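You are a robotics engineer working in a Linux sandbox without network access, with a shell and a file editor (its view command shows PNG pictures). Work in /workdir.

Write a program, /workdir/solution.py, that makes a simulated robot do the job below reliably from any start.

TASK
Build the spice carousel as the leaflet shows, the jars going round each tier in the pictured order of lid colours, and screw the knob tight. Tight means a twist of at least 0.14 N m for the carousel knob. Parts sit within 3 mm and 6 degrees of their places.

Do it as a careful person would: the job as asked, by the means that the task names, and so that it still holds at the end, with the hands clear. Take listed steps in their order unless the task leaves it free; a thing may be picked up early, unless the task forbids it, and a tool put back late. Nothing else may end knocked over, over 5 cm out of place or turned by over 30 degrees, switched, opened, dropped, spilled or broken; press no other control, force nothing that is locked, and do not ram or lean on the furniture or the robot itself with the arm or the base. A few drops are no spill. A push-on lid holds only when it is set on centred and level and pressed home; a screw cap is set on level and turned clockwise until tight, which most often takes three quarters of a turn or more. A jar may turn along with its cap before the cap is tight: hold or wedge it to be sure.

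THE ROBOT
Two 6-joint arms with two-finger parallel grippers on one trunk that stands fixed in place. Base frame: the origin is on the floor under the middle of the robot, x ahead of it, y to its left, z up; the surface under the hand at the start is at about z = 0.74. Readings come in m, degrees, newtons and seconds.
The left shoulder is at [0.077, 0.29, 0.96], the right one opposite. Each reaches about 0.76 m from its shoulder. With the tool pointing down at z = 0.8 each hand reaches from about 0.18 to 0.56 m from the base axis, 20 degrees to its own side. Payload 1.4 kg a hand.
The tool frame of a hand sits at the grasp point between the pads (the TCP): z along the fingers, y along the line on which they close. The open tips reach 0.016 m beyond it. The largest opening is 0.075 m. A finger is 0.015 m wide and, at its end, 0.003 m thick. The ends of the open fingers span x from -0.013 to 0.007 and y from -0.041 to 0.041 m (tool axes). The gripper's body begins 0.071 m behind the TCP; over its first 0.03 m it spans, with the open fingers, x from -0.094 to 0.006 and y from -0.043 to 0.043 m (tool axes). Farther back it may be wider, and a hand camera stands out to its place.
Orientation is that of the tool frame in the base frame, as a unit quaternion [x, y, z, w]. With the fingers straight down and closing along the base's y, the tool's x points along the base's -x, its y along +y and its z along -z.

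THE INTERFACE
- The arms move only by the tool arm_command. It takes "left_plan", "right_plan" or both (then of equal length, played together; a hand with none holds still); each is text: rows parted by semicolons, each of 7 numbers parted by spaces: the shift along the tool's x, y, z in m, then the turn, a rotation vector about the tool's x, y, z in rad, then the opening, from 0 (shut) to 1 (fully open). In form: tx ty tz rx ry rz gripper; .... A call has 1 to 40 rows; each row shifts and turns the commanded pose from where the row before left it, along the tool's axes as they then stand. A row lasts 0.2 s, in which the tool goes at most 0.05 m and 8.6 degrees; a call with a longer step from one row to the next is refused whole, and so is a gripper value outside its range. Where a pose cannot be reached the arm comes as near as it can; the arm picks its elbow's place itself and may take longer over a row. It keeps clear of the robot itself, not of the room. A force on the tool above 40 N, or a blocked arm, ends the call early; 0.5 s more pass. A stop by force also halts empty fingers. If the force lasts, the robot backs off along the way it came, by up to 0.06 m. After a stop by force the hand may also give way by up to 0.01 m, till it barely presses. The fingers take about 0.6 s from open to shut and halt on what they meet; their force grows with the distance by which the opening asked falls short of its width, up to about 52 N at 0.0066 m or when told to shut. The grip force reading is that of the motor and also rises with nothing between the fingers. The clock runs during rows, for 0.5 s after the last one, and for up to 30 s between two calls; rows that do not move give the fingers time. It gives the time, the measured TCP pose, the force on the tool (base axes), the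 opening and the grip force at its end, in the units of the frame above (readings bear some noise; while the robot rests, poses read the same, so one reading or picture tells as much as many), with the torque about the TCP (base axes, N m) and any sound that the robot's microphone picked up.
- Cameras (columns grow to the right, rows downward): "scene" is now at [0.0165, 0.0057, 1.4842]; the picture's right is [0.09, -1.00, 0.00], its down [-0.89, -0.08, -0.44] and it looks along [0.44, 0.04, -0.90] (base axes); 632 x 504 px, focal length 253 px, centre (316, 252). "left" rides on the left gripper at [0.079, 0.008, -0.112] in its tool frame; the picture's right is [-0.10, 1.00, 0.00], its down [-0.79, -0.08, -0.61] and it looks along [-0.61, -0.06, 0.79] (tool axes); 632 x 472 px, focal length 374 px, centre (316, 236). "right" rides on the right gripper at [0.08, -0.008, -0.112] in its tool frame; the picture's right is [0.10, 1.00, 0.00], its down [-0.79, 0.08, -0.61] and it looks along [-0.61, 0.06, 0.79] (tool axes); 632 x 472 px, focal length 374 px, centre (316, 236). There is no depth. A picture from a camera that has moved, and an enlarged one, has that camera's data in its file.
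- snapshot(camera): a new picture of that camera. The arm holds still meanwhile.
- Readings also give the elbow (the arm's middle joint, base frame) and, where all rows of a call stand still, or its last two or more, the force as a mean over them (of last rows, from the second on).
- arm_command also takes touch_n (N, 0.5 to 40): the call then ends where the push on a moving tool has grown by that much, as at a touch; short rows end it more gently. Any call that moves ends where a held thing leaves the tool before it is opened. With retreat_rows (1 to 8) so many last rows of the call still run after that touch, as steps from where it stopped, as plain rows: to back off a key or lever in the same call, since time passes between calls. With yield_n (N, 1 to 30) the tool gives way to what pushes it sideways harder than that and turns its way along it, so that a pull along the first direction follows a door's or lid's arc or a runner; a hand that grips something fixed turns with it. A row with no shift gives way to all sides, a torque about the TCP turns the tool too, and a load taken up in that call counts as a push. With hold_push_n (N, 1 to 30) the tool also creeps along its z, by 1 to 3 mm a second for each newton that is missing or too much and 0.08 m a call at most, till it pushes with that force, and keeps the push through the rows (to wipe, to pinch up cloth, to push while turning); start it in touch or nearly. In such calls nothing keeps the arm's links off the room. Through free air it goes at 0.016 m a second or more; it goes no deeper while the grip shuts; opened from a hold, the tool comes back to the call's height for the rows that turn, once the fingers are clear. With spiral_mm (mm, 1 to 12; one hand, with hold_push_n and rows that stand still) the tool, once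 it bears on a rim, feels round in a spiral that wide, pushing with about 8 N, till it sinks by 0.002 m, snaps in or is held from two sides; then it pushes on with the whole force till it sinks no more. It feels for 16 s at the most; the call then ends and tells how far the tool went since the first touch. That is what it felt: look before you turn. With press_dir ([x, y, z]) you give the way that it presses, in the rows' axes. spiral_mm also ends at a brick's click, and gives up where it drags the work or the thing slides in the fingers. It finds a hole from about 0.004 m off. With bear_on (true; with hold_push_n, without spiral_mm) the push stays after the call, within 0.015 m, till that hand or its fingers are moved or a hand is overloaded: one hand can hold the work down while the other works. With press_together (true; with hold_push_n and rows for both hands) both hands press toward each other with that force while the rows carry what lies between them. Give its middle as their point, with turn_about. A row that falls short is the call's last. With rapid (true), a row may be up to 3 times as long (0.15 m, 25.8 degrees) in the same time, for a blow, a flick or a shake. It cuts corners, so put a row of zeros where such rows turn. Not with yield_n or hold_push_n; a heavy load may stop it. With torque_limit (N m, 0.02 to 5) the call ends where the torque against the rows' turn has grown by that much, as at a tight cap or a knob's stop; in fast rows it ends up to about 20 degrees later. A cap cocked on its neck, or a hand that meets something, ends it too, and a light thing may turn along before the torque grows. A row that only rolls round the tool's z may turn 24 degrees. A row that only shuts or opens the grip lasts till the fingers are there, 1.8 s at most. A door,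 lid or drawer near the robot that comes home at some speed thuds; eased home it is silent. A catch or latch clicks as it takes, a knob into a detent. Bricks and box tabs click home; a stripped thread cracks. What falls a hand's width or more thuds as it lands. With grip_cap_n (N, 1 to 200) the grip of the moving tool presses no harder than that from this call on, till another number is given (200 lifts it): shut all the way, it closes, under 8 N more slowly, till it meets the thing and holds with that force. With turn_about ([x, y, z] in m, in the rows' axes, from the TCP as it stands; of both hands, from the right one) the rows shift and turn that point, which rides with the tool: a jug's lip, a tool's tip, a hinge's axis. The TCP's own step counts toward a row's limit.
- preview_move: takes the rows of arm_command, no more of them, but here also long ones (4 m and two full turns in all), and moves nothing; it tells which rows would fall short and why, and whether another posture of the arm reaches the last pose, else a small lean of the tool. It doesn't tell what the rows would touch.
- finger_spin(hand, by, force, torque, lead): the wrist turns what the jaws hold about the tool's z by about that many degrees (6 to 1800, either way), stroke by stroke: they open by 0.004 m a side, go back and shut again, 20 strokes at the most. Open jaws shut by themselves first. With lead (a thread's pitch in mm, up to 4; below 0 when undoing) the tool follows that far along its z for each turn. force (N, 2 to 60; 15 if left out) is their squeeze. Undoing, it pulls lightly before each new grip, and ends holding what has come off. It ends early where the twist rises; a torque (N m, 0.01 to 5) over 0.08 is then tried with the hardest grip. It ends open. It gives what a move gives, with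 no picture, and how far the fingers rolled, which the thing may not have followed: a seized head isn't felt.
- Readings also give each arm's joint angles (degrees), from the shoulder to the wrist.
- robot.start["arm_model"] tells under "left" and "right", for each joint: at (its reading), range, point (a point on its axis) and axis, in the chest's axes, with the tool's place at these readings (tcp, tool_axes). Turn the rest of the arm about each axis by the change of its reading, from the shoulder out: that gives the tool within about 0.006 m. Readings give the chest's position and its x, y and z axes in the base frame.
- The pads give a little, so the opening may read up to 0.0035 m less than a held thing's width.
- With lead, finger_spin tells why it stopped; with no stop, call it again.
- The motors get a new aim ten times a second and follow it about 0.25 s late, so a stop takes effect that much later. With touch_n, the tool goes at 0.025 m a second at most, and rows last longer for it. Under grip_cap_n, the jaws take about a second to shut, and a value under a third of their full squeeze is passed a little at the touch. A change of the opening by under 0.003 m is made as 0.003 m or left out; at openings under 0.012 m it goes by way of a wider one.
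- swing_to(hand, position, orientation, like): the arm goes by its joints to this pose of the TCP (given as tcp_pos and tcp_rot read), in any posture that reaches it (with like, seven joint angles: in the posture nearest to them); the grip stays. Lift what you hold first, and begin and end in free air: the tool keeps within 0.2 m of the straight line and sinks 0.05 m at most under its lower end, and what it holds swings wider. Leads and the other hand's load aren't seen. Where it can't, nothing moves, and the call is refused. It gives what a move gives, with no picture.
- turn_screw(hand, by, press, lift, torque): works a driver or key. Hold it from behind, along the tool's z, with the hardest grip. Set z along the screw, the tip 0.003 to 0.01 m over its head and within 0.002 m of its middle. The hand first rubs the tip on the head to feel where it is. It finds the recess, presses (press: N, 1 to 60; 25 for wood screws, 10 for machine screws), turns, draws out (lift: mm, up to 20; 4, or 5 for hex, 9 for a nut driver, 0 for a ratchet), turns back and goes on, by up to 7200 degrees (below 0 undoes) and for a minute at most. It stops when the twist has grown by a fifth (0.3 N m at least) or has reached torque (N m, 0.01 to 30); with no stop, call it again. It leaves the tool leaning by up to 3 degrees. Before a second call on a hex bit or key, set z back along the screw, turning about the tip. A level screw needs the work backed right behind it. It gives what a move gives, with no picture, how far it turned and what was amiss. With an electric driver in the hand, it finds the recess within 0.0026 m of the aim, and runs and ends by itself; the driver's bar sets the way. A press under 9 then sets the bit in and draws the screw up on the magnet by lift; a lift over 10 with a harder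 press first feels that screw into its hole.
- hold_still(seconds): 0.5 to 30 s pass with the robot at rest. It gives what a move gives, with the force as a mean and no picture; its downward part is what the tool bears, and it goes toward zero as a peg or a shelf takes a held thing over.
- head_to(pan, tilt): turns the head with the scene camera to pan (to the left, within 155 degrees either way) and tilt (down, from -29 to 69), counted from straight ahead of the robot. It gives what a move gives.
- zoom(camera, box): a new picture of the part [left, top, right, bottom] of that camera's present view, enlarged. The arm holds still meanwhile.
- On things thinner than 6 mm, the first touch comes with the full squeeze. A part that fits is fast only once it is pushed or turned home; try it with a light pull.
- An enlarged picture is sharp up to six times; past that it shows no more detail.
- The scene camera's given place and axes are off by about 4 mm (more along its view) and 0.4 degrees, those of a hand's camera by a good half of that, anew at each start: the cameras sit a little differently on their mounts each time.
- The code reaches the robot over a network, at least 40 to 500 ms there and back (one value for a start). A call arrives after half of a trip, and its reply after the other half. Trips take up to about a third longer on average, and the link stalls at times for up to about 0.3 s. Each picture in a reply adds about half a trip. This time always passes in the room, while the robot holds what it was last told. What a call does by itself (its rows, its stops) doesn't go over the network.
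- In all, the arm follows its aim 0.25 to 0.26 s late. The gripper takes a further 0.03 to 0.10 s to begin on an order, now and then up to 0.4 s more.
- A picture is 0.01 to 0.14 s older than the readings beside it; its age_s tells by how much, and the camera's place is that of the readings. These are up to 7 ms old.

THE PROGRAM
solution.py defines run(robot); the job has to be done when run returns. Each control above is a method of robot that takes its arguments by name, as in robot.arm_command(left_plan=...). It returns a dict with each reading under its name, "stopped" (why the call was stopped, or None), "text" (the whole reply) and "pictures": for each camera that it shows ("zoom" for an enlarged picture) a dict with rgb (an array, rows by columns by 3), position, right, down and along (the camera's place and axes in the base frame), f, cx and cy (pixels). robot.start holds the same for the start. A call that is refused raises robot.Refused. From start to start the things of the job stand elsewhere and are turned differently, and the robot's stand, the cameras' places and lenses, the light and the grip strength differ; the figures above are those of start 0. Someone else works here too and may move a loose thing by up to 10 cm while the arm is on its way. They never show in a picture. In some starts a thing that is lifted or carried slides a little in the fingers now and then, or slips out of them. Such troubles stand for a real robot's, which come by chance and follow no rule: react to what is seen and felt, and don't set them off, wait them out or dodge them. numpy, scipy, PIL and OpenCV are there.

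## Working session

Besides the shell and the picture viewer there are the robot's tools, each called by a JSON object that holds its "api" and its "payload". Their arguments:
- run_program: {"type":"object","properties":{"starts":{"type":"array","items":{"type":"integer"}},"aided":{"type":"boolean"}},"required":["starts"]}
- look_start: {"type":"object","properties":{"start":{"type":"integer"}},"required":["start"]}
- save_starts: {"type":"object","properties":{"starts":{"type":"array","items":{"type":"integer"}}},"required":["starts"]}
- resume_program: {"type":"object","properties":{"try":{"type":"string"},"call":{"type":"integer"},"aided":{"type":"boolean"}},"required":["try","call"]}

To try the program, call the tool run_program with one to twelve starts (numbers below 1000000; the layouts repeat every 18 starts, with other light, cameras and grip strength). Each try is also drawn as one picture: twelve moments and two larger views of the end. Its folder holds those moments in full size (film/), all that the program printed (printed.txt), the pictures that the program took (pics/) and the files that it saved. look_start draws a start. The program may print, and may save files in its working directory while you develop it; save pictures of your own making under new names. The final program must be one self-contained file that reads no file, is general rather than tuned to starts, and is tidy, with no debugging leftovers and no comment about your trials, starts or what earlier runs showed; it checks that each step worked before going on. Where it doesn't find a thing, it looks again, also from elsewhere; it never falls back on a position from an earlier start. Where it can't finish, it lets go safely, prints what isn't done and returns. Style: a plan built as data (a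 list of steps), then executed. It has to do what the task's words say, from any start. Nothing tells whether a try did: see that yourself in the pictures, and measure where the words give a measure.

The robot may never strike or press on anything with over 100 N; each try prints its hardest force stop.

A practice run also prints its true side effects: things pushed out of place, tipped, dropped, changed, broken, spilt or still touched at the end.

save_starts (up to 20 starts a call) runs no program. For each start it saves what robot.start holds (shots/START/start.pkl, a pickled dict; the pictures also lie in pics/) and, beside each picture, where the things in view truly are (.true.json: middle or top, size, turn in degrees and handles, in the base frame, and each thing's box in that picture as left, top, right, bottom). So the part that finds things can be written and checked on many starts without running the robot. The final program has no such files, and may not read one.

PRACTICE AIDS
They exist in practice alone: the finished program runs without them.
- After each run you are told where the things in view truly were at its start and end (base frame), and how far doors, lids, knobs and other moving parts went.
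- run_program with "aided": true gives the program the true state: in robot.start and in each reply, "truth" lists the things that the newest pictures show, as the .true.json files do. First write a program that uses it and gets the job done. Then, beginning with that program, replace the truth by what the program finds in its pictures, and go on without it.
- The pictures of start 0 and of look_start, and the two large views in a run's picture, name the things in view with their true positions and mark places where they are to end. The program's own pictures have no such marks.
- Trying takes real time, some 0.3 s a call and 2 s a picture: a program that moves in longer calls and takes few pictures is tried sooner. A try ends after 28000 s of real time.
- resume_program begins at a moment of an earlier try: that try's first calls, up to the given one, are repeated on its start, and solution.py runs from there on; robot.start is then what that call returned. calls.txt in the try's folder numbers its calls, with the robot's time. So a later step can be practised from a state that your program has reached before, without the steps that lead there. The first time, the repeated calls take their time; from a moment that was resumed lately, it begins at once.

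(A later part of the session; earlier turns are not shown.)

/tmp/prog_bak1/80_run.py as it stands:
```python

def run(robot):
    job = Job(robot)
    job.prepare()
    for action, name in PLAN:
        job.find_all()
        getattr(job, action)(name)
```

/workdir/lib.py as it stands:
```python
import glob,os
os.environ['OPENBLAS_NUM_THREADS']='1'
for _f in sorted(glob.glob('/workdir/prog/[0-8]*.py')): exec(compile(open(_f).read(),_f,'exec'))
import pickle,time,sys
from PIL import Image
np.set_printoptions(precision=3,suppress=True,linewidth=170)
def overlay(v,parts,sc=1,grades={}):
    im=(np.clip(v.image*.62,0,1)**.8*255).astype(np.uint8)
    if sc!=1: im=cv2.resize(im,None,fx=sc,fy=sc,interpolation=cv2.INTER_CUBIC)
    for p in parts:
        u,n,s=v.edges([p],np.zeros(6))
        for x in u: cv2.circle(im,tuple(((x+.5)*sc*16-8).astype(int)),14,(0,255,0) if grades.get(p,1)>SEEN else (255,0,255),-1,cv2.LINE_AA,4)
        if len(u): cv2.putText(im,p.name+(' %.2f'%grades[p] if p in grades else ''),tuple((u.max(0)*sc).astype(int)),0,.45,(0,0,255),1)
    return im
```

```bash
cd /workdir; cat prog/45_scene.py prog/50_planning.py prog/60_arm.py
```

```text
SLIDE = spread((5, 0.2, 5), (1, 9, 1))


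class World:
    """The parts, the cameras and the arms as they are believed to be."""

    def __init__(self):
        self.belief, self.random = Belief(), np.random.default_rng(0)
        self.hands, self.leaflet = [], []
        self.unrest = 0  # chance in the choice of poses, so that a second attempt differs from the first
        names = ["foot"] + [name for _, name in PLAN]
        self.parts = [Part(self.belief, name) for name in names]
        self.foot = self.parts[0]

    def known(self):
        return [part for part in self.parts if part.known]

    def missing(self):
        return [part for part in self.parts if not part.known]

    def rods(self, but=()):
        rows = [part.rods().rows for part in self.known() if part not in but]
        return Rods(np.vstack(rows) if rows else [])

    def screens(self, camera):
        """All but the parts that can stand in a camera's way."""
        solids = [PLATE, *self.leaflet]
        for hand in self.hands:
            solids += hand.blocks()[:-2] if camera.parent is hand else hand.blocks() + [hand.limbs()]
        return solids

    def is_free(self, part, frame, gap=-4 * MM):
        """Whether there is room on the table for a part at a pose."""
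        middle = carry(frame, part.shape.middle)
        gaps = [norm((other.middle() - middle)[0, :2]) - other.shape.radius
                for other in self.known() if other is not part and not other.parent]
        gaps += [board.distance(middle)[0] for board in self.leaflet]
        return min(gaps, default=1) - part.shape.radius > gap

    def check(self, view, widest=10):
        """Refine the belief by all that a view shows. Returns the grades of the parts in view.

        A loose part that has gone from its place counts as missing from then on.
        """
        grades = {}
        for part in sorted(self.known(), key=lambda part: -len(part.outline(view, part.pose())[0])):
            fit = view.fit([part], widest)
            if fit and fit.grade < SURE and (part.parent or part is self.foot):
                fit = self.refit(view, part, fit)
            if fit:
                grades[part] = fit.grade
                if fit.grade > SEEN:
                    view.accept(fit)
                elif fit.grade < LOST and fit.count > 25 and not part.parent and part is not self.foot:
                    part.known = False
        return grades

    def refit(self, view, part, fit):
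        """A better fit, if a part has slid in the fingers or has been pushed or spun."""
        if part.parent in self.hands:
            deviations = SLIDE
        elif part is self.foot:
            deviations = spread((6, 6, 0), 0)
        elif part.name == "turntable":
            deviations = spread(0, (0, 0, 10))
        else:
            return fit
        cov = self.belief.cov.copy()
        part.loosen(deviations)
        wide = view.fit([part], widest=30)
        if wide and wide.grade > max(fit.grade + 0.08, SEEN):
            return wide
        self.belief.cov = cov
        return fit

    def search(self, view):
        """Look for the missing parts all over a view."""
        for shape in sorted(SHAPES.values(), key=lambda shape: -shape.radius):
            parts = [part for part in self.missing() if part.shape is shape]
            if not parts:
                continue
            frames = view.standing_spots(shape, parts)
            frames += [frame for part in parts if len(shape.bands) for frame in view.lying_spots(part)]
            offers = [self.rate(view, parts, frame) for frame in frames if self.is_free(parts[0], frame)]
            spots = []
            for worths, frame in sorted(offers, key=lambda offer: -offer[0].max()):
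                apart = [norm(carry(frame, shape.middle) - carry(other, shape.middle)) for _, other in spots]
                if worths.max() > 0.3 and min(apart, default=1) > 1.8 * shape.radius:
                    spots.append((worths, frame))
            table = np.reshape([worths for worths, _ in spots], (-1, len(parts)))
            for i, j in zip(*linear_sum_assignment(table, maximize=True)):
                parts[j].attach(None, spots[i][1], ON_TABLE)
                fit = view.fit([parts[j]], widest=2)
                if table[i, j] > 0.3 and fit and fit.grade > SEEN:
                    parts[j].known = True
                    view.accept(fit)

    def rate(self, view, parts, frame):
        """How much the picture near a pose looks like each of some like parts, and the pose that fits best."""
        parts[0].attach(None, frame, ON_TABLE)
        fit = view.fit(parts[:1], widest=3 * MM * view.focal / norm(place_of(frame) - view.eye))
        if not fit or fit.grade < SEEN:
            return np.zeros(len(parts)), frame
        ray = place_of(fit.frame) - view.eye
        place = view.eye + ray * (frame[2, 3] - view.eye[2]) / ray[2]
        frame = twisted(frame, np.r_[place - place_of(frame), turn_of(fit.frame @ inverse(frame)) * Z])
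        return fit.grade * np.array([view.resemblance(part, fit.frame) for part in parts]), frame

# ---------------------------------------------------------------------------- planning

class Trouble(Exception):
    """A step did not go as it should."""


LIMIT_SLACK = 4 * DEG
TILTS = np.arange(-35, 66, 5) * DEG
HEADINGS = np.arange(0, 360, 10) * DEG
LIFTS = np.array([0, 30, 60, 90]) * MM

# One way for a hand to be at a part: the tool's pose and how high it can rise from there.
Stance = namedtuple("Stance", "cost tool lift")
NO_STANCE = Stance(np.inf, None, 0)


def grips(part):
    """Ways to take a part where it stands or lies: a cost, and tool poses that all hold it alike."""
    frame, shape = part.pose(), part.shape
    if part.upright():
        for tilt in TILTS:
            tool = tool_turn(0, tilt) @ pose(-PAD)
            tool = raised(tool, shape.tips - carry(tool, FINGER[0])[:, 2].min())
            yield (tilt - 12 * DEG) ** 2, frame @ pose(turn=outer(HEADINGS, Z)) @ tool
        return
    for quarter in range(4) if shape.height < 60 * MM else (0, 2):
        between = carry(frame, shape.middle if quarter % 2 else outer([shape.tips + 11 * MM], Z))[0]
        for tilt in np.arange(-45, 46, 5) * DEG:
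            tool = pose(between) @ tool_turn(bearing(frame[:, 2]) + quarter * np.pi / 2, tilt) @ pose(-PAD)
            tool = raised(tool, max(0, TABLE + 3 * MM - carry(tool, FINGER[0])[:, 2].min()))
            yield 0.3 * tilt**2 + quarter % 2, tool[None]


def holding_tools(held, place, headings=HEADINGS, lean=0):
    """The tool's poses, for some headings, that have a held part at a place, leaning by an angle."""
    down = tool_turn(0, 0)
    axis = (down @ held)[:3, 2]
    side = np.cross(axis, Z)
    righting = pose(turn=side / (norm(side) + 1e-12) * (np.arccos(axis[2].clip(-1, 1)) - lean))
    tools = pose(turn=outer(headings, Z)) @ righting @ down
    return pose(place - place_of(tools @ held)) @ tools


def heading_of(tool):
    return bearing(tool[:, 1]) - np.pi / 2


class Room:
    """What one arm has to keep clear of, and the search for poses and paths that do."""

    def __init__(self, world, hand, opening, load=None, but=()):
        self.world, self.hand = world, hand
        self.skin = self.gripper = hand.skin(opening)
        if load:
            self.skin = np.vstack([self.skin, carry(load.local(), load.shape.skin)])
        self.rods = np.vstack([world.rods(but=[load, *but]).rows, PLINTHS.rows])
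        self.blocks = [PLATE, *world.leaflet]

    def distance(self, points):
        """From each point to the nearest thing but the table, up to 0.1 m."""
        ends, reach = self.rods[:, :6].reshape(-1, 2, 3), self.rods[:, 6:] + 0.1
        near = ((ends.min(1) - reach < points.max(0)) & (ends.max(1) + reach > points.min(0))).all(1)
        gaps = [solid.distance(points) for solid in [Rods(self.rods[near]), *self.blocks]]
        return np.min(gaps + [np.minimum(ROOM - abs(points[:, 1]), 0.1)], 0)

    def clearance(self, joints, at_table=False):
        """The room around the arm and under the hand; at the table the fingertips do not count for that."""
        frames = self.hand.frames(joints)
        skin, places = carry(frames[6], self.skin), place_of(frames)
        limbs = np.vstack([np.linspace(places[2], places[3], 5), np.linspace(places[3], places[4], 3)])
        around = min(self.distance(skin).min(), self.distance(limbs).min() - 0.06,
                     self.hand.keep_out(joints, self.gripper)[0] + 3 * MM)
        return around, skin[self.skin[:, 2] < (-40 * MM if at_table else 1), 2].min() - TABLE

    def stance(self, tools, lifts=LIFTS, needed=2):
        """The best of some tool poses, each reached straight down through the first lifts at least."""
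        joints = self.hand.solve(raised(tools[:, None], lifts))
        slacks = np.minimum.accumulate(slack(joints), 1)
        costs = np.exp(-slacks / (6 * DEG)) + 0.15 * np.arange(len(lifts))[::-1] + 0.05 * joints[:, :1, 5] ** 2
        costs += self.world.random.uniform(0, self.world.unrest, (len(tools), 1))
        costs[~(slacks > LIMIT_SLACK)] = costs[:, :needed - 1] = np.inf
        best = NO_STANCE
        for i in np.argsort(costs.min(1)):
            gap, crowding = np.inf, 0
            for k, posture in enumerate(joints[i]):
                if costs[i, k:].min() + crowding >= best.cost:
                    break
                gap = min(gap, *self.clearance(posture, at_table=True))
                crowding = 4 * np.exp(-gap / (5 * MM)) if gap > 2 * MM else np.inf
                if costs[i, k] + crowding < best.cost:
                    best = Stance(costs[i, k] + crowding, tools[i], lifts[k])
        return best

    def path(self, goal):
        """Postures from here to a goal: the straight way in the joints, bulged as little as will do.

        If it can, the hand passes above the height of the loose parts, as these may be moved meanwhile.
        """
        shares = (1 - np.cos(np.linspace(0, np.pi, 41))) / 2
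        straight = self.hand.joints + outer(shares, goal - self.hand.joints)
        ends = np.array([self.clearance(joints) for joints in straight[[0, -1]]]) - 3 * MM
        bulges = self.world.random.normal((0, -12, -6, 0, 0, 0), (10, 14, 16, 10, 5, 5), (200, 6)) * DEG
        bulges[:, 3] -= bulges[:, 1] + bulges[:, 2]
        bulges = np.vstack([np.zeros(6), bulges[np.argsort(norm(bulges, axis=1))]])
        order = np.argsort(np.arange(len(shares)) % 5 != 2, kind="stable")
        for margins, slopes in (((25, 85), (0.2, 0.5)), ((15, 75), (0.1, 0.3)), ((10, 15), (0.05, 0.1))):
            for bulge in bulges:
                path = straight + outer(np.sqrt(np.sin(np.pi * shares).clip(0)), bulge)
                path[1:-1] = path[1:-1].clip(LOWEST + LIMIT_SLACK, HIGHEST - LIMIT_SLACK)
                places = place_of(self.hand.frames(path)[:, 6])
                away = norm(places[:, None] - places[[0, -1]], axis=2)
                wanted = np.minimum((ends + outer(away, slopes)).min(1), np.array(margins) * MM)
                if all((self.clearance(path[i]) > wanted[i]).all() for i in order):
                    return path
        raise Trouble("there is no clear way for the arm")

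# ---------------------------------------------------------------------------- moving an arm

def posture_read(hand, reply):
    """The joints from a reply, their coarse angles refined by the tool's pose."""
    swing, shoulder, _, elbow, pitch, bend, roll = reply[f"{hand.side}_joint angles"]
    sign = hand.sign
    joints = np.array([-sign * swing, shoulder, elbow - 90, pitch - 90, sign * (bend - 90), sign * roll]) * DEG
    tool = pose(reply[f"{hand.side}_tcp_pos"], Rotation.from_quat(reply[f"{hand.side}_tcp_rot"]).as_rotvec())
    frames = chain(hand.base, joints)
    miss = np.r_[place_of(tool) - place_of(frames[6]), turn_of(tool @ inverse(frames[6]))]
    weight = 0.04 * DEG / spread(0.1, 0.05)
    slopes = motion_at(place_of(tool), joint_twists(frames)) * weight[:, None]
    return joints + np.linalg.solve(slopes.T @ slopes + np.eye(6), slopes.T @ (miss * weight))


class Arm(Hand):
    """Moves an arm whose joints stick until the aim leads them by their friction band."""

    BAND = np.array([0.4, 1.1, 1.0, 0.8, 0.75, 0.75]) * DEG
    SHAKE = np.array([1, 1, -1, 1, 1, 1])  # with these signs a shake moves the fingertips least

    def __init__(self, robot, world, side):
        super().__init__(world.belief, side)
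        self.robot, self.world = robot, world
        self.load = None  # the part in the hand
        self.way_out = None  # among the parts, the height that the tool has to rise to first
        self.band, self.droop, self.asked = self.BAND.copy(), np.zeros(6), FULL_OPENING
        self.read(robot.start)
        self.aim = self.joints
        mount = inverse(chain(self.base, self.joints)[6]) @ camera_pose(robot.start["pictures"][side])
        self.camera = Body(world.belief, self, mount, spread(2, 0.2))
        self.parked = np.array([72 * self.sign, -10, 10, -8, 0, 0]) * DEG

    def read(self, reply):
        self.joints, self.opening = posture_read(self, reply), reply[f"{self.side}_width"]
        self.belief.forget(self.play, self.PLAY)

    def anchor(self, joints):
        """Give the motors an absolute aim, close to where they are, for the rows to count from."""
        self.aim = self.allowed(joints)
        tool = chain(self.base, self.aim)[6]
        turn = Rotation.from_matrix(tool[:3, :3]).as_quat()
        try:
            self.read(self.robot.swing_to(hand=self.side, position=place_of(tool).tolist(), orientation=turn.tolist()))
        except self.robot.Refused:
            pass

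    def allowed(self, aim):
        """The nearest aim that the controller follows without falling short."""
        gap, way = self.keep_out(aim, self.skin(max(self.opening, self.asked)))
        shifted = solve_joints(self.base, pose(-gap * way) @ chain(self.base, aim)[6]) if gap < 0 else aim
        return np.clip(aim if np.isnan(shifted).any() else shifted, LOWEST + DEG / 2, HIGHEST - DEG / 2)

    def send(self, aims, **options):
        """Play one row for each aim, or more where a row would be too long."""
        longest = spread(48, 8.3)[2:4] * (2.9 if options.get("rapid") else 1)
        rows = []
        for aim in map(self.allowed, aims):
            for count in range(2, 99):
                tools = chain(self.base, np.linspace(self.aim, aim, count))[:, 6]
                steps = inverse(tools[:-1]) @ tools[1:]
                steps = np.c_[place_of(steps), turn_of(steps)]
                if (norm(steps.reshape(-1, 2, 3), axis=2) < longest).all():
                    break
            rows += [" ".join(f"{x:.7f}" for x in (*step, self.asked / FULL_OPENING)) for step in steps]
            self.aim = aim
        for first in range(0, len(rows), 40):
            reply = self.robot.arm_command(**{f"{self.side}_plan": ";".join(rows[first:first + 40])}, **options)
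            self.read(reply)
            if reply["stopped"] or "out of reach" in reply["text"]:
                self.anchor(self.joints)
                raise Trouble(f"the {self.side} arm was stopped: {reply['stopped'] or 'out of reach'}")
        return reply

    def follow(self, path, pace, free=True):
        """Go through postures at a pace (m for each row), each joint led by its friction band."""
        places = place_of(chain(self.base, path)[:, 6])
        steps = np.maximum(norm(np.diff(places, axis=0), axis=1), 0.25 * abs(np.diff(path, axis=0)).max(1))
        way = np.r_[0, np.cumsum(steps + 1e-9)]
        marks = way[-1] * (1 - np.cos(np.linspace(0, np.pi, 3 + int(way[-1] / pace)))) / 2
        postures = np.column_stack([np.interp(marks, way, angles) for angles in path.T])
        reached, lead, aims = path[0].copy(), np.zeros(6), []
        for posture, ahead in zip(postures[1:], np.vstack([postures[2:], postures[-1]])):
            moving = abs(ahead - reached) > 0.15 * DEG
            lead[moving], reached[moving] = np.sign(ahead - reached)[moving], posture[moving]
            aims.append(posture - self.droop + lead * self.band)
        self.send(aims + [aims[-1]] * 2 + [path[-1] - self.droop])
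        if free:
            sure = lead * (path[-1] - postures[len(postures) // 2]) > 1.5 * DEG
            self.band = (self.band + 0.3 * sure * lead * (path[-1] - self.joints)).clip(0.3 * self.BAND, 2.5 * self.BAND)

    def travel(self, goal):
        """Go to a posture by a way that is clear."""
        self.follow(Room(self.world, self, max(self.opening, self.asked), self.load).path(goal), 0.03)
        self.anchor(self.aim)

    def posture(self, tool):
        joints = self.solve(tool)
        if np.min(slack(joints)) < DEG:
            raise Trouble("a pose is out of reach")
        return joints

    def glide(self, tool, pace=0.012, free=True):
        """Take the tool along a straight line."""
        here = self.pose()
        twist = np.r_[place_of(tool) - place_of(here), turn_of(tool @ inverse(here))]
        path = self.posture(twisted(here, outer(np.linspace(0, 1, 12)[1:], twist)))
        self.follow(np.vstack([self.joints, path]), pace, free)

    def rise(self):
        """Go straight up from among the parts."""
        if self.way_out is not None:
            here = self.pose()
            tools = raised(here, np.linspace(0, max(0, self.way_out - here[2, 3]), 9))
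            reached = np.cumprod(slack(self.solve(tools)) > 1.5 * DEG).sum()
            if reached > 1:
                self.glide(tools[reached - 1])
            self.way_out = None

    def settle(self, tool, rows=16, free=True):
        """Come to a pose close by, under a fading shake of the aim that undoes the friction."""
        goal = self.posture(tool)
        centres = goal + outer(np.linspace(1, -1, rows).clip(0), self.joints - goal) * (not free)
        shake = np.linspace(1.55, 0.7, rows) * np.resize([1, 1, -1, -1], rows)
        self.send([*(centres - self.droop + outer(shake, self.SHAKE * self.band)), goal - self.droop], rapid=True)
        if free:
            self.droop = (self.droop + 0.5 * (self.joints - goal)).clip(-self.BAND, self.BAND)

    def open(self, width):
        self.asked = min(width, FULL_OPENING)
        self.send([self.aim] * 3)

    def shut(self, force):
        self.asked = 0
        self.send([self.aim] * 5, grip_cap_n=force)
```

```bash
cd /workdir; cat prog/70_skills.py prog/80_run.py; cat dev/spy.py dev/x1.py
```

```text
# ---------------------------------------------------------------------------- doing the job

GRIP_FORCE = 30
SPARE = 8 * MM  # room beside a part for each finger as it comes
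LOOSE = 4 * MM  # the same as it lets go
IN_HAND = spread((1.5, 0.5, 1.5), (1, 3, 1))
CREEP = spread((1.5, 0.1, 1.5), (0.3, 2, 0.3))  # in the fingers, from one look to the next
ATTEMPTS = 8

# Where the hand cameras look from (x, y to the own side, z, heading to the own side, tilt).
LOOKOUTS = [(0.36, 0.3, 1.03, 0, 15), (0.27, 0.12, 1.02, -140, 0), (0.27, 0.3, 0.98, -100, -15),
            (0.36, 0.08, 1.05, -20, 10), (0.3, 0.35, 1.02, 40, 0), (0.46, 0.3, 1.05, -10, 25)]

Choice = namedtuple("Choice", "cost arm stance")


class Job:
    def __init__(self, robot):
        self.robot, self.world = robot, World()
        self.arms = self.world.hands = [Arm(robot, self.world, side) for side in SIDES]
        self.scene = self.whole = self.spots = None
        self.stack, self.first_ring = [], {}
        self.goals = {}  # for each part that has been on its way, where it belongs

    # ------------------------------------------------------------------------ looking

    def prepare(self):
        """Clear the view, find all parts and learn both arms' errors."""
        for arm in self.arms:
            arm.follow(np.array([arm.joints, np.r_[arm.joints[0], arm.parked[1:]], arm.parked]), 0.03)
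            arm.anchor(arm.parked)
        self.robot.head_to(pan=0, tilt=60)
        picture = self.robot.snapshot(camera="scene")["pictures"]["scene"]
        self.scene = Body(self.world.belief, None, camera_pose(picture), spread((3, 0, 4), 0.3))
        self.whole = View(self.world, self.scene, picture)
        score, frame = self.close_up(grid((0.5, 0.92), (-0.3, 0.3), (TABLE, TABLE + 0.2))).leaflet()
        if score < 0.5:
            raise Trouble("the leaflet was not found")
        self.world.leaflet = [LEAFLET.moved(frame)]
        panorama = self.panorama()
        panorama.calibrate(Marks(self.world.belief, None, PLATE_EDGE))
        self.world.search(panorama)
        if not self.world.foot.known:
            raise Trouble("the foot was not found")
        for arm in self.arms:
            for lookout in LOOKOUTS[:2]:
                self.look_from(arm, lookout)
        self.world.belief.pin(self.scene.slots)
        self.find_all()
        places = np.array([place_of(part.pose()) for part in self.world.parts])
        self.spots = grid(np.arange(0.26, places[:, 0].max(), 0.03),
                          np.arange(places[:, 1].min(), places[:, 1].max(), 0.03), (TABLE,))

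    def zoom(self, left, top, width, height):
        box = [float(x) for x in (left, top, left + width, top + height)]
        return self.robot.zoom(camera="scene", box=box)["pictures"]["zoom"]

    def panorama(self):
        """The whole workspace at four times the scene camera's scale."""
        height, width = np.array(self.whole.image.shape[:2]) // 4
        top = round(self.whole.project(grid(WORKSPACE[0], (0,), (TABLE,)))[:, 1].mean()) - height
        tiles = [[self.zoom(i * width, top + j * height, width, height) for i in range(4)] for j in range(2)]
        rgb = np.vstack([np.hstack([tile["rgb"] for tile in row]) for row in tiles])
        return View(self.world, self.scene, {**tiles[0][0], "rgb": rgb})

    def close_up(self, points):
        """The scene camera's view of some points and what lies around them."""
        full = np.array(self.whole.image.shape[1::-1])
        pixels = self.whole.project(points)
        size = full * np.clip(((np.ptp(pixels, axis=0) + 20) / full).max(), 1 / 6, 1)
        corner = ((pixels.min(0) + pixels.max(0) - size) / 2).clip(0, full - size)
        return View(self.world, self.scene, self.zoom(*corner, *size))

    def survey(self, view):
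        """Update the belief from a view, and seek the missing parts in it."""
        grades = self.world.check(view)
        self.world.search(view)
        return grades

    def look(self, arm, seek=False):
        if arm.load:
            arm.load.loosen(CREEP)
        view = View(self.world, arm.camera, self.robot.snapshot(camera=arm.side)["pictures"][arm.side])
        if arm.opening > FULL_OPENING - MM:
            view.calibrate(arm.fingers)
        rough = view.doubt() > 8
        if rough:
            view.align()
        grades = self.world.check(view, widest=2 if rough else 10)
        if seek:
            self.world.search(view)
        return grades

    def look_from(self, arm, lookout):
        x, y, z, heading, tilt = lookout
        self.give_way(arm)
        tool = pose((x, y * arm.sign, z)) @ tool_turn(heading * arm.sign * DEG, tilt * DEG)
        goal = arm.solve(tool).clip(LOWEST + LIMIT_SLACK, HIGHEST - LIMIT_SLACK)
        if min(Room(self.world, arm, FULL_OPENING).clearance(goal)) > 0.02:
            arm.travel(goal)
            self.look(arm, seek=True)

    def give_way(self, arm=None):
        """Park the arms, all but one."""
        for other in self.arms:
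            if other is not arm and abs(other.joints - other.parked).max() > 5 * DEG:
                other.rise()
                other.travel(other.parked)

    def find_all(self):
        """Seek the missing parts: from above, at their goals, and then with each hand's camera."""
        if self.world.missing():
            self.give_way()
            self.survey(self.panorama())
        for part in self.world.missing():
            if part in self.goals:
                self.seen_at(part, self.goals[part])
        for arm in self.arms:
            for lookout in LOOKOUTS[1:]:
                if self.world.missing() and not arm.load:
                    self.look_from(arm, lookout)
        if self.world.missing():
            raise Trouble("not found: " + ", ".join(part.name for part in self.world.missing()))

    def seen_at(self, part, goal, arm=None):
        """Whether a hand's camera or the scene camera shows a part at a goal; if not, it is missing."""
        part.attach(*goal)
        part.known = True
        seen = arm and self.look(arm).get(part, 0) > SEEN
        if not seen and self.world.check(self.close_up(part.rods().skin())).get(part, 0) < SEEN:
            self.lose(part)
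        return part.known

    def lose(self, part):
        part.attach(None, part.pose(), ON_TABLE)
        part.known = False

    def check_load(self, arm):
        part = arm.load
        if arm.opening < part.width() - 6 * MM or self.look(arm).get(part, 1) < LOST:
            raise Trouble(f"the {part.name} part is not in the hand as it should be")

    def home_in(self, arm, target, point, tolerance, helped=False):
        """Look and settle until a point of the tool's frame is where the target pose puts it."""
        for _ in range(7):
            self.check_load(arm) if arm.load else self.look(arm)
            if helped:
                self.world.check(self.close_up(np.vstack([part.rods().skin() for part in (self.world.foot, arm.load)])))
            miss = carry(arm.pose(), point()) - carry(target(), point())
            if norm(miss * (1, 1, 0.5)) < tolerance:
                return
            arm.settle(target())
            tolerance *= 1.15
        raise Trouble("the hand does not come to its place")

    # ------------------------------------------------------------------------ choosing

    def choose(self, part, give):
        """The best arm and stance to take a part, so that give(arm, held) has a stance to let go of it."""
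        offers = [(cost + norm((place_of(part.pose()) - place_of(arm.base))[:2]) ** 2, arm, tools)
                  for arm in self.arms for cost, tools in grips(part)]
        best = Choice(np.inf, None, None)
        for cost, arm, tools in sorted(offers, key=lambda offer: offer[0]):
            if cost < best.cost:
                width = part.shape.width(inverse(tools[0]) @ part.pose())
                take = Room(self.world, arm, width + 2 * SPARE, but=[part]).stance(tools)
                if cost + take.cost < best.cost:
                    cost += take.cost + give(arm, inverse(take.tool) @ part.pose()).cost
                    best = Choice(cost, arm, take) if cost < best.cost else best
        return best if best.arm else None

    def seat(self):
        """The place on the post where the next part comes to rest."""
        return place_of(self.world.foot.pose()) + (FOOT_TOP + sum(part.shape.height for part in self.stack)) * Z

    def post_top(self):
        return place_of(self.world.foot.pose()) + POST_TOP * Z

    def on_post(self, part, arm, held):
        """The stance in which a hand lets go of a part on the post: as low as the post lets it come."""
        seat, top = self.seat(), self.post_top()
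        skin = carry(inverse(held), arm.skin(part.shape.width(held)))
        over = skin[norm(skin[:, :2], axis=1) < 11 * MM, 2]
        drop = max(0, top[2] + 8 * MM - over.min(initial=1) - seat[2])
        if drop > max(0, top[2] - seat[2] - 15 * MM) or abs(held[1, 2]) > 0.7:
            return NO_STANCE
        room = Room(self.world, arm, part.shape.grip + 2 * LOOSE, but=[part, self.world.foot, *self.stack[-1:]])
        lifts = np.linspace(0, top[2] + 25 * MM - seat[2] - drop, 4)
        stance = room.stance(holding_tools(held, seat + drop * Z), lifts, len(lifts))
        return stance._replace(cost=stance.cost + 2 * drop)

    def on_table(self, part, arm, held):
        """The stance in which a hand puts a part on a free spot: standing, or else lying handier than before."""
        room = Room(self.world, arm, part.shape.width(held) + 2 * LOOSE, but=[part])
        outward = (self.spots - place_of(arm.base)) * (1, 1, 0)
        free = Rods(room.rods).distance(self.spots + 0.01 * Z)
        worth = np.minimum(free, 0.13) - 0.3 * abs(norm(outward, axis=1) - 0.34) - 0.1 * abs(self.spots[:, 1])
        picks = [i for i in np.argsort(-worth) if free[i] > part.shape.radius + 0.025][:12:3]
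        if picks and abs(held[1, 2]) < 0.7:
            stance = room.stance(np.vstack([holding_tools(held, self.spots[i]) for i in picks]))
            if stance.tool is not None:
                return stance
        if not picks or not len(part.shape.bands):
            return NO_STANCE
        lying = part.shape.lying()
        tools = [holding_tools(held, self.spots[i] + lying[2, 3] * Z, lean=np.arccos(lying[2, 2])) for i in picks]
        tools = [some[np.cos(bearing((some @ held)[..., 2]) - bearing(outward[i])) > 0.3] for some, i in zip(tools, picks)]
        stance = room.stance(np.vstack(tools))
        return stance._replace(cost=stance.cost + 3)

    def ring(self, lid):
        """The top turntable, and the place on it for a lid colour."""
        tier = [part for part in self.stack if part.name == "turntable"][-1]
        lids = [name for action, name in PLAN if action == "load"]
        lids = lids[:6] if lid in lids[:6] else lids[6:]
        if tier not in self.first_ring:
            jars = np.array([place_of(self.part(name).pose()) for name in lids])
            ways = [norm(jars - carry(tier.pose(), np.roll(RINGS, -k, 0)), axis=1).sum() for k in range(6)]
            self.first_ring[tier] = np.argmin(ways)
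        return tier, RINGS[(self.first_ring[tier] + lids.index(lid)) % 6] + RING_FLOOR * Z

    def part(self, name):
        """The part of that name, not yet built in, which is nearest to the foot."""
        loose = [part for part in self.world.parts if part.name == name and not isinstance(part.parent, Part)]
        return min(loose, key=lambda part: norm(place_of(part.pose()) - self.seat()))

    # ------------------------------------------------------------------------ handling

    def fetch(self, part, give):
        """Get a part into a hand that has a stance to give it, by way of the table if need be."""
        for _ in range(6):
            if part.parent:
                arm, stance = part.parent, give(part.parent, part.local())
                if stance.tool is not None:
                    return arm, stance
                self.put_down(arm)
            choice = self.choose(part, give) or self.choose(part, lambda arm, held: self.on_table(part, arm, held))
            if not choice:
                break
            self.take(part, choice.arm, choice.stance)
        raise Trouble(f"no grip brings the {part.name} part to its place")

    def take(self, part, arm, stance):
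        planned = part.pose()
        width = part.shape.width(inverse(stance.tool) @ planned)

        def target():
            shift = inverse(planned) @ part.pose()
            if not part.known or norm(place_of(shift)) > 8 * MM or norm(turn_of(shift)) > 10 * DEG:
                raise Trouble(f"the {part.name} part has been moved")
            return part.pose() @ inverse(planned) @ stance.tool

        self.give_way(arm)
        arm.asked = width + 2 * SPARE
        arm.travel(arm.posture(raised(target(), stance.lift)))
        part.loosen(spread((2, 2, 0), (0, 0, 0 if part.upright() else 3)))
        self.look(arm)
        self.survey(self.close_up(place_of(planned) + 0.16 * circle(4)))
        room = Room(self.world, arm, arm.asked, but=[part])
        way = arm.posture(raised(target(), np.linspace(0, stance.lift, 4)))
        if self.world.missing() or min(min(room.clearance(joints, at_table=True)) for joints in way) < -MM:
            raise Trouble(f"things around the {part.name} part have been moved")
        arm.way_out = target()[2, 3] + stance.lift
        arm.glide(raised(target(), MM))
        self.home_in(arm, target, lambda: PAD[None], 2.2 * MM)
        arm.shut(GRIP_FORCE)
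        if not -5 * MM < arm.opening - width < 2 * MM:
            arm.open(width + 2 * SPARE)
            raise Trouble(f"the fingers did not close on the {part.name} part")
        held = inverse(arm.pose()) @ part.pose()
        part.attach(arm, pose(-carry(held, part.shape.middle)[0] * Y) @ held, IN_HAND)
        arm.load = part
        arm.rise()
        self.check_load(arm)

    def bring(self, arm, stance, place, gap, tolerance, helped=False):
        """Carry the load to a gap above place(); returns the tool's pose as a function of that height."""
        part, frame = arm.load, stance.tool @ arm.load.local()
        heading, lean = heading_of(stance.tool), np.arccos(frame[2, 2].clip(-1, 1))
        top = frame[2, 3] + stance.lift - place()[2]

        def over(height):
            return holding_tools(part.local(), place() + height * Z, heading, lean)

        arm.travel(arm.posture(over(top)))
        self.check_load(arm)
        arm.way_out = over(top)[2, 3]
        arm.glide(over(gap + 2 * MM))
        self.home_in(arm, lambda: over(gap), lambda: place_of(part.local())[None], tolerance, helped)
        return over

    def let_go(self, arm, goal):
        """Open, rise, and look whether the part is now at its goal: a parent, a pose on it and its doubt."""
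        part, width, arm.load = arm.load, arm.load.width(), None
        part.attach(*goal)
        arm.open(width + 2 * LOOSE)
        if part.parent:
            self.jolt()
        arm.rise()
        if not self.seen_at(part, goal, arm):
            raise Trouble(f"the {part.name} part is not seen in its place")

    def jolt(self):
        """A touch may have shifted the foot and turned the turntables."""
        self.world.foot.loosen(spread((1.5, 1.5, 0), 0))
        for part in self.stack:
            part.loosen(spread(0, (0, 0, 2)))

    def put_down(self, arm):
        part = arm.load
        stance = self.on_table(part, arm, part.local())
        if stance.tool is None:
            raise Trouble(f"there is no room to put the {part.name} part down")
        spot = place_of(stance.tool @ part.local())
        over = self.bring(arm, stance, lambda: spot, 6 * MM, 4 * MM)
        arm.settle(over(-MM), free=False)
        frame = part.pose()
        if part.upright():
            rest = pose(turn=bearing(frame[:, 0]) * Z)
        else:
            rest = pose(turn=bearing(frame[:, 2]) * Z) @ part.shape.lying()
        place = (place_of(frame) - place_of(rest)) * (1, 1, 0) + TABLE * Z
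        self.let_go(arm, (None, pose(place) @ rest, spread((3, 3, 0.1), (0.02, 0.02, 6))))

    def recover(self):
        """Back off from the parts, and find out whether a hand has lost what it held."""
        self.jolt()
        for arm in self.arms:
            if arm.load:
                arm.shut(GRIP_FORCE)
                if arm.opening < 12 * MM:
                    self.lose(arm.load)
                    arm.load = None
            arm.rise()

    # ------------------------------------------------------------------------ the steps

    def do(self, action, name):
        """Carry out one step of the plan, in several attempts if need be."""
        part = None
        for attempt in range(ATTEMPTS):
            self.world.unrest = 0.3 * attempt
            try:
                if attempt:
                    self.recover()
                self.find_all()
                if not part or not (part.parent or name in LIDS):
                    part = self.part(name)
                if attempt % 3 == 2 and part.parent in self.arms:
                    self.put_down(part.parent)
                if action == "screw" or not isinstance(part.parent, Part):
                    getattr(self, action)(part)
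                if action != "load":
                    self.stack.append(part)
                return
            except Trouble as trouble:
                print(f"{action} {name}: {trouble}")
        raise Trouble(f"{ATTEMPTS} attempts failed")

    def thread(self, part):
        """Slide a part down the post."""
        arm, stance = self.fetch(part, lambda arm, held: self.on_post(part, arm, held))
        depth = place_of(stance.tool @ part.local())[2] - self.post_top()[2]
        seat = self.seat() - place_of(self.world.foot.pose())

        def goal():
            turn = turn_of(inverse(self.world.foot.pose()) @ part.pose()) * Z
            return self.world.foot, pose(seat, turn), spread((0.4, 0.4, 0.5), (0.3, 0.3, 5))

        over = self.bring(arm, stance, self.post_top, 4 * MM, 1.3 * MM, helped=True)
        self.goals[part] = goal()
        arm.settle(over(-10 * MM), rows=24, free=False)
        if place_of(part.pose())[2] - self.post_top()[2] > -5 * MM:
            raise Trouble(f"the {part.name} did not go onto the post")
        arm.glide(over(depth), pace=0.006, free=False)
        self.let_go(arm, goal())

    def load(self, jar):
        """Set a jar in its ring."""
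        tier, spot = self.ring(jar.name)
        rim = RING_TOP - RING_FLOOR

        def ring():
            return carry(tier.pose(), spot[None])[0]

        def in_ring(arm, held):
            return Room(self.world, arm, jar.shape.grip + 2 * LOOSE, but=[jar]).stance(holding_tools(held, ring()))

        arm, stance = self.fetch(jar, in_ring)
        self.goals[jar] = tier, pose(spot), spread((1, 1, 0.3), 0.2)
        over = self.bring(arm, stance, ring, rim + 5 * MM, 1.5 * MM)
        arm.settle(over(-MM), free=False)
        if place_of(jar.pose())[2] - ring()[2] > rim / 2:
            raise Trouble(f"the {jar.name} jar did not go into its ring")
        self.let_go(arm, self.goals[jar])


def run(robot):
    job = Job(robot)
    job.prepare()
    for action, name in PLAN:
        job.do(action, name)


# ======================================================================== development harness
import pickle, time, traceback, json, os
np.set_printoptions(precision=2, suppress=True, linewidth=200)
_NAMES={'chili':'red','paprika':'orange','turmeric':'yellow','cumin':'brown','pepper':'black','garlic':'white','oregano':'green','mint':'teal','thyme':'blue','sumac':'purple','ginger':'pink','sage':'grey'}
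def _name(n):
    w=n.split()
    return _NAMES.get(w[0]) or next((k for k in ('foot','turntable','collar','spacer','knob') if k in w),n)
_LOG=open('dev.txt','w');_S=dict(n=0,t=0,truth=[],rec=[])
def say(*a): print(*a,file=_LOG,flush=True)
class Spy:
    def __init__(s,r): s._r=r;s.start=r.start;s.Refused=r.Refused
    def __getattr__(s,name):
        f=getattr(s._r,name)
        def call(**k):
            _S['n']+=1
            try: r=f(**k)
            except s.Refused as e: say('#%d %s REFUSED %s'%(_S['n'],name,e));raise
            _S['t']=r.get('time_s',_S['t'])
            if r.get('truth'): _S['truth']=r['truth'];_S['tn']=_S['n']
            _S['rec'].append((_S['n'],name,k,{**r,'pictures':{c:{**p,'rgb':cv2.imencode('.jpg',np.asarray(p['rgb']),[1,97,cv2.IMWRITE_JPEG_SAMPLING_FACTOR,cv2.IMWRITE_JPEG_SAMPLING_FACTOR_444])[1]} for c,p in r.get('pictures',{}).items()}}))
            if name not in('snapshot','zoom'):
                h=k.get('hand') or ('left' if 'left_plan' in k else 'right')
                o={a:(b.count(';')+1 if a.endswith('plan') else b) for a,b in k.items() if a not in('position','orientation')}
                x={a:b for a,b in r.items() if b and not a.startswith(('left_','right_','chest','head','time_s','text','pictures','truth','left joints','right joints'))}
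                say('#%d %.1fs %s %s F%s T%s w%.1f g%.0f'%(_S['n'],_S['t'],name,o,r.get(h+'_wrist_force'),r.get(h+'_torque'),r.get(h+'_width',0)/MM,r.get(h+'_finger_force',0)),x or '')
            return r
        return call
def _overlay(v,parts,grades):
    im=(np.clip(v.image*.62,0,1)**.8*255).astype(np.uint8);sc=1.5 if im.shape[1]<1000 else 1
    if sc!=1: im=cv2.resize(im,None,fx=sc,fy=sc,interpolation=cv2.INTER_CUBIC)
    for p in parts:
        u,n,s=v.edges([p],np.zeros(6))
        for x in u: cv2.circle(im,tuple(((x+.5)*sc*16-8).astype(int)),14,(0,255,0) if grades.get(p,1)>SEEN else (255,0,255),-1,cv2.LINE_AA,4)
        if len(u): cv2.putText(im,p.name+(' %.2f'%grades[p] if p in grades else ''),tuple((u.max(0)*sc).astype(int)),0,.45,(0,0,255),1)
    return im
def _truth_of(p):
    T=_S['truth'];T=T['things'] if isinstance(T,dict) else T
    c=[t for t in T if _name(t['name'])==p.name]
    return min(c,key=lambda t:norm(p.middle()[0]-t['centre'])) if c else None
def _wrap(cls,name,after=None,before=None):
    f=getattr(cls,name)
    def g(self,*a,**k):
        if before: before(self,*a,**k)
        r=f(self,*a,**k)
        if after: after(self,r,*a,**k)
        return r
    setattr(cls,name,g)
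def _after_take_in(world,grades,view,*a,**k):
    job=_S['job'];grades=grades or {}
    cam=view.camera.parent.side if view.camera.parent else 'scene'
    cv2.imwrite('ov_%04d.jpg'%_S['n'],_overlay(view,job.world.known(),grades)[...,::-1],[1,80])
    say('#%d view %s:'%(_S['n'],cam),' '.join('%s %.2f'%(p.name,g) for p,g in grades.items()),'| missing',[p.name for p in job.world.missing()])
    if _S.get('tn')==_S['n']:
        out=[]
        for p in [job.world.foot]+[a.load for a in job.arms if a.load]+[_S.get('part')]:
            t=p and _truth_of(p)
            if t and p.name not in [o[0] for o in out]: out.append((p.name,(p.middle()[0]-t['centre'])/MM,'tilt %.1f/%s'%(np.arccos(p.pose()[2,2].clip(-1,1))/DEG,t['tilt']),t['centre'],t['yaw']))
        say('      belief-truth',*[x for o in out for x in o])
_wrap(World,'check',_after_take_in)
def _before_search(w,v): _S['miss']=w.missing()
def _after_search(w,r,v):
    if _S['miss']:
        say('#%d search found'%_S['n'],[(p.name,(place_of(p.pose())[:2]/MM).round().tolist(),'' if p.upright() else 'lying') for p in _S['miss'] if p.known],'missing',[p.name for p in w.missing()])
        cv2.imwrite('ov_%04ds.jpg'%_S['n'],_overlay(v,w.known(),{})[...,::-1],[1,80])
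_wrap(World,'search',_after_search,_before_search)
_wrap(View,'leaflet',lambda v,r:say('leaflet',r[0],place_of(r[1]),turn_of(r[1])/DEG))
_wrap(Job,'prepare',before=lambda job:_S.update(job=job))
_print=print
def print(*a,**k):
    _print(*a,**k)
    if 'file' not in k: say('PRINT',*a)
_wrap(Arm,'follow',lambda a,r,path,*x,**k:say('      follow',a.side,'q',a.joints/DEG,'err',(a.joints-path[-1])/DEG,'mm',(place_of(chain(a.base,a.joints)[6])-place_of(chain(a.base,path[-1])[6]))/MM,'band',a.band/DEG))
_wrap(Arm,'settle',lambda a,r,tool,*x,**k:say('      settle',a.side,'err',(a.joints-a.solve(tool))/DEG,'mm',(place_of(a.pose())-place_of(tool))/MM,'droop',a.droop/DEG))
def _after_choose(job,c,part,*a,**k):
    _S['part']=part
    say('   choice',part.name,c and '%s cost %.2f tilt %.0f head %.0f lift %.0f'%(c.arm.side,c.cost,np.arcsin(-c.stance.tool[2,0])/DEG,heading_of(c.stance.tool)/DEG,c.stance.lift/MM))
_wrap(Job,'choose',_after_choose)
class _P(pickle.Pickler):
    def persistent_id(s,o):
        if isinstance(o,Spy): return 'robot'
        if isinstance(o,type) and globals().get(o.__name__) is o: return 'cls '+o.__name__
        if isinstance(o,Shape): return 'shape '+next(k for k,v in SHAPES.items() if v is o)
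class _U(pickle.Unpickler):
    def persistent_load(s,i):
        return s.robot if i=='robot' else globals()[i[4:]] if i.startswith('cls') else SHAPES[i[6:]]
def save_state(job,tag):
    with open('state_%04d.pkl'%_S['n'],'wb') as f: _P(f).dump(job)
    say('=== state at call',_S['n'],tag,'t=%.0f cpu=%.0f'%(_S['t'],time.process_time()))
def load_state(spy,path):
    u=_U(open(path,'rb'));u.robot=spy;_S['n']=int(path[-8:-4]);_S['job']=u.load();return _S['job']
_wrap(Job,'do',before=lambda job,*a:save_state(job,a))
_real_run=run
def run(robot):
    spy=Spy(robot)
    try: (globals().get('experiment') or _real_run)(spy)
    except Exception:
        say(traceback.format_exc());print(traceback.format_exc().splitlines()[-1])
    finally:
        pickle.dump([(0,'start',{},robot.start)]+_S['rec'],open('rec.pkl','wb'));print('calls',_S['n'],'t',_S['t'],'cpu %.0f'%time.process_time())
def experiment(robot):
    job = Job(robot)
    job.prepare()
    for action, name in PLAN[:11]:
        job.do(action,name)
    save_state(job,'end')
```

```bash
cd /workdir; cat t40.py; echo ------; cat t32.py; echo -----; cat t17.py; echo ----; cat rec.py; ls runs
```

```text
exec(open('t39.py').read().rsplit('if __name__',1)[0])
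def mfit3(d,kind,x0):
    q=d['q']
    def res(x,raw=False):
        e=0*q+x[12:18]*DEG;e[:,1:5]+=x[18:22]*(d['tau']+d['lt'])[:,1:5]*DEG
        base=twisted(d['base'],np.r_[0,0,0,x[23:26]*DEG]) if 'b' in kind else d['base']
        J=q+e;F=chain(base,q if 'n' in kind else J);tw=np.tile(x[:6]*spread(1,1),(len(q),1))
        if 'o' in kind: tw[:,:3]+=np.cross(tw[:,3:],place_of(F[:,6])-place_of(base)-.3*X)
        dq=solve(jac(F),tw);lam=np.minimum(1,(8+x[22])*DEG/(abs(dq+e*('t' in kind)).max(1)+1e-9))
        T=(twisted(chain(base,J)[:,6],tw*lam[:,None]) if 'p' in kind else chain(base,J+dq*lam[:,None])[:,6])@twisted(d['mount'],x[6:12]*spread(1,1))
        e=np.c_[place_of(d['cam'])-place_of(T),turn_of(d['cam']@inverse(T))]
        if raw: return e
        return np.r_[np.einsum('nij,nj->ni',d['W'],e).ravel(),x[:6]/(17,17,7,1,1,1),x[6:12]/(2,2,2,.3,.3,.3),x[12:18]/4,x[18:22]/(.05,.07,.4,.5),x[22]/3,x[23:]/.5]
    r=least_squares(res,x0,loss='soft_l1',f_scale=2,x_scale='jac',max_nfev=60)
    return r.cost/len(q),r.x,res(r.x,True)
if __name__=='__main__':
  for run,side in [('runs/017_start5','right'),('runs/017_start0','left'),('runs/017_start3','right'),('runs/017_start5','left')]:
    d=data(run,side);x0=np.r_[mfit(d,'cap')[1],0,0,0];print(run,side)
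    for kind in ('','n','p','o','op','b'):
        c,x,e=mfit3(d,kind,x0);print('  ',repr(kind),'%.2f'%c,x.round(2).tolist(),flush=True)
------
exec(open('rec.py').read())
def calls(run):
    R=pickle.load(open(run+'/rec.pkl','rb'));b=Belief();H={s:Hand(b,s) for s in SIDES}
    q={s:posture_read(H[s],R[0][3]) for s in SIDES};cmd={s:chain(H[s].base,q[s])[6] for s in SIDES}
    for n,name,k,r in R[1:]:
        if name=='swing_to':
            s=k['hand'];cmd[s]=pose(k['position'],Rotation.from_quat(k['orientation']).as_rotvec());q[s]=posture_read(H[s],r)
        if name=='arm_command':
            s='left' if 'left_plan' in k else 'right';A=[]
            for row in k[s+'_plan'].split(';'):
                v=np.array(row.split(),float);cmd[s]=cmd[s]@pose(v[:3],v[3:6]);A.append(solve_joints(H[s].base,cmd[s]))
            q1=posture_read(H[s],r)
            yield dict(n=n,side=s,aims=np.array(A),q0=q[s],q1=q1,k=k,w=r[s+'_width'],g=r[s+'_finger_force'],tau=gravity_torques(chain(H[s].base,q1)),F=r[s+'_wrist_force'],T=r[s+'_torque'],base=H[s].base)
            q[s]=q1
if __name__=='__main__':
  for run in sorted(glob.glob('runs/017_*')):
    C=list(calls(run))
    for s in SIDES:
        print(run,s)
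        for j in range(6):
            rows=[]
            for c in C:
                A=c['aims']
                if c['side']!=s or c['k'].get('rapid') or len(A)<9: continue
                d=np.sign(A[-2,j]-A[-1,j]);mv=(c['q1'][j]-c['q0'][j])*d
                if abs(A[-2,j]-A[-1,j])<.1*DEG or mv<2*DEG or (A[-2,j]-A[len(A)*2//3-2,j])*d<.3*DEG: continue
                lag=(A[-2,j]-c['q1'][j])*d/DEG;held=c['g']>10
                lever=np.cross(place_of(chain(c['base'],c['q1'])[6])-place_of(chain(c['base'],c['q1'])[j]),-Z)@joint_axes(chain(c['base'],c['q1']))[j]
                rows.append((lag,1,abs(c['tau'][j]),d,d*held*lever*(c['w']>.03),d*held*lever*(.0262<c['w']<.0268)))
            r=np.array(rows);x=np.linalg.lstsq(r[:,1:],r[:,0],rcond=1e-3)[0]
            print('  j',j,len(r),'const,tau,bias,jar,tt',x,'res %.2f'%np.std(r[:,0]-r[:,1:]@x),'raw %.2f %.2f'%(r[:,0].mean(),r[:,0].std()),'tau',r[:,2].min().round(1),r[:,2].max().round(1))
-----
exec(open('rec.py').read())
import json
class FakeRobot: pass
def make(k,seed=0):
    f=sorted(glob.glob(f'runs/01[56]_start{k}/state*'))
    job=_U(open(f[-1],'rb')).load();w=job.world;w.random=np.random.default_rng(seed)
    for a in job.arms:
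        a.joints=a.parked
        if seed: w.belief.mean[a.offsets]=w.random.normal(0,a.OFFSETS*(.4,.4,.4,.8,.8,1));w.belief.mean[a.stand.slots[:2]]=w.random.normal(0,.006,2)
    return job
LOG=[]
def go(a,goal):
    t=time.time();path=Room(a.world,a,max(a.opening,a.asked),a.load).path(goal);a.joints=goal
    if time.time()-t>3: LOG.append('path %.0fs'%(time.time()-t))
Arm.travel=go
Arm.follow=lambda a,path,*x,**k:setattr(a,'joints',path[-1])
Arm.settle=lambda a,tool,*x,**k:setattr(a,'joints',a.posture(tool))
def _open(a,w): a.asked=a.opening=w
Arm.open=_open
def _shut(a,f): a.asked=0;a.opening=S['part'].shape.width(inverse(a.pose())@S['part'].pose())
Arm.shut=_shut
Job.look=lambda j,a,seek=False:{p:1 for p in j.world.parts}
Job.close_up=lambda *a:None
Job.survey=lambda *a:{}
World.check=lambda *a:{}
S={};_c=Job.choose
def ch(j,p,g):
    t=time.time();c=_c(j,p,g);S['part']=p
    if not c or c.cost>float(os.environ.get('TH',2.5)) or time.time()-t>8 or p.name=='knob': LOG.append(('%s %.1f t%.0f h%.0f l%.0f'%(c.arm.side[0],c.cost,np.arcsin(-c.stance.tool[2,0])/DEG,heading_of(c.stance.tool)/DEG,c.stance.lift/MM) if c else 'NONE'))
    return c
Job.choose=ch
_p=Job.put_down
def pd(j,a):
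    p=a.load;_p(j,a);LOG.append('put %s %s'%('standing' if p.upright() else 'lying',place_of(p.pose())[:2].round(2)))
Job.put_down=pd
if not hasattr(Job,'screw'):
    def screw(j,p):
        arm,st=j.fetch(p,lambda a,h:j.on_post(p,a,h) if h[2,2]<-.8 else NO_STANCE);arm.load=None;p.attach(j.world.foot,pose(j.seat()-place_of(j.world.foot.pose())),ON_TABLE)
    Job.screw=screw
ATTEMPTS=1
if __name__=='__main__':
  for k in map(int,sys.argv[2:]):
    job=make(k,int(sys.argv[1]));t=time.time();print(k,place_of(job.world.foot.pose())[:2],flush=True)
    for action,name in PLAN:
        LOG.clear();was=place_of(job.part(name).pose())[:2]
        try: job.do(action,name)
        except Trouble as e: print('  FAILED',name,e,was,LOG[:4]);break
        if LOG: print('  ',name,was,*LOG,sep=' | ',flush=True)
----
exec(open('/workdir/lib.py').read())
NAMES={'chili':'red','paprika':'orange','turmeric':'yellow','cumin':'brown','pepper':'black','garlic':'white','oregano':'green','mint':'teal','thyme':'blue','sumac':'purple','ginger':'pink','sage':'grey'}
def tname(n):
    w=n.split()
    return NAMES.get(w[0]) or next((k for k in ('foot','turntable','collar','spacer','knob') if k in w),n)
def load(run):
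    R=pickle.load(open(f'/workdir/runs/{run}/rec.pkl','rb'))
    return R
def pic(p):
    return {**p,'rgb':cv2.imdecode(p['rgb'],1) if np.ndim(p['rgb'])<3 else p['rgb']}
class _U(pickle.Unpickler):
    def persistent_load(s,i):
        return None if i=='robot' else globals()[i[4:]] if i.startswith('cls') else SHAPES[i[6:]]
def state(run,n): return _U(open(f'/workdir/runs/{run}/state_{n:04d}.pkl','rb')).load()
002_start1
003_start7
004_start7
005_start7
006_start7
007_start7
008_start7
010_start19
010_start24
010_start27
011_start7
012_start0
012_start7
013_start0
013_start7
014_start0
015_start1
015_start11
015_start12
015_start2
015_start6
015_start9
016_start10
016_start12
016_start13
016_start14
016_start15
016_start16
016_start17
016_start3
016_start4
016_start5
016_start8
017_start0
017_start3
017_start5
```

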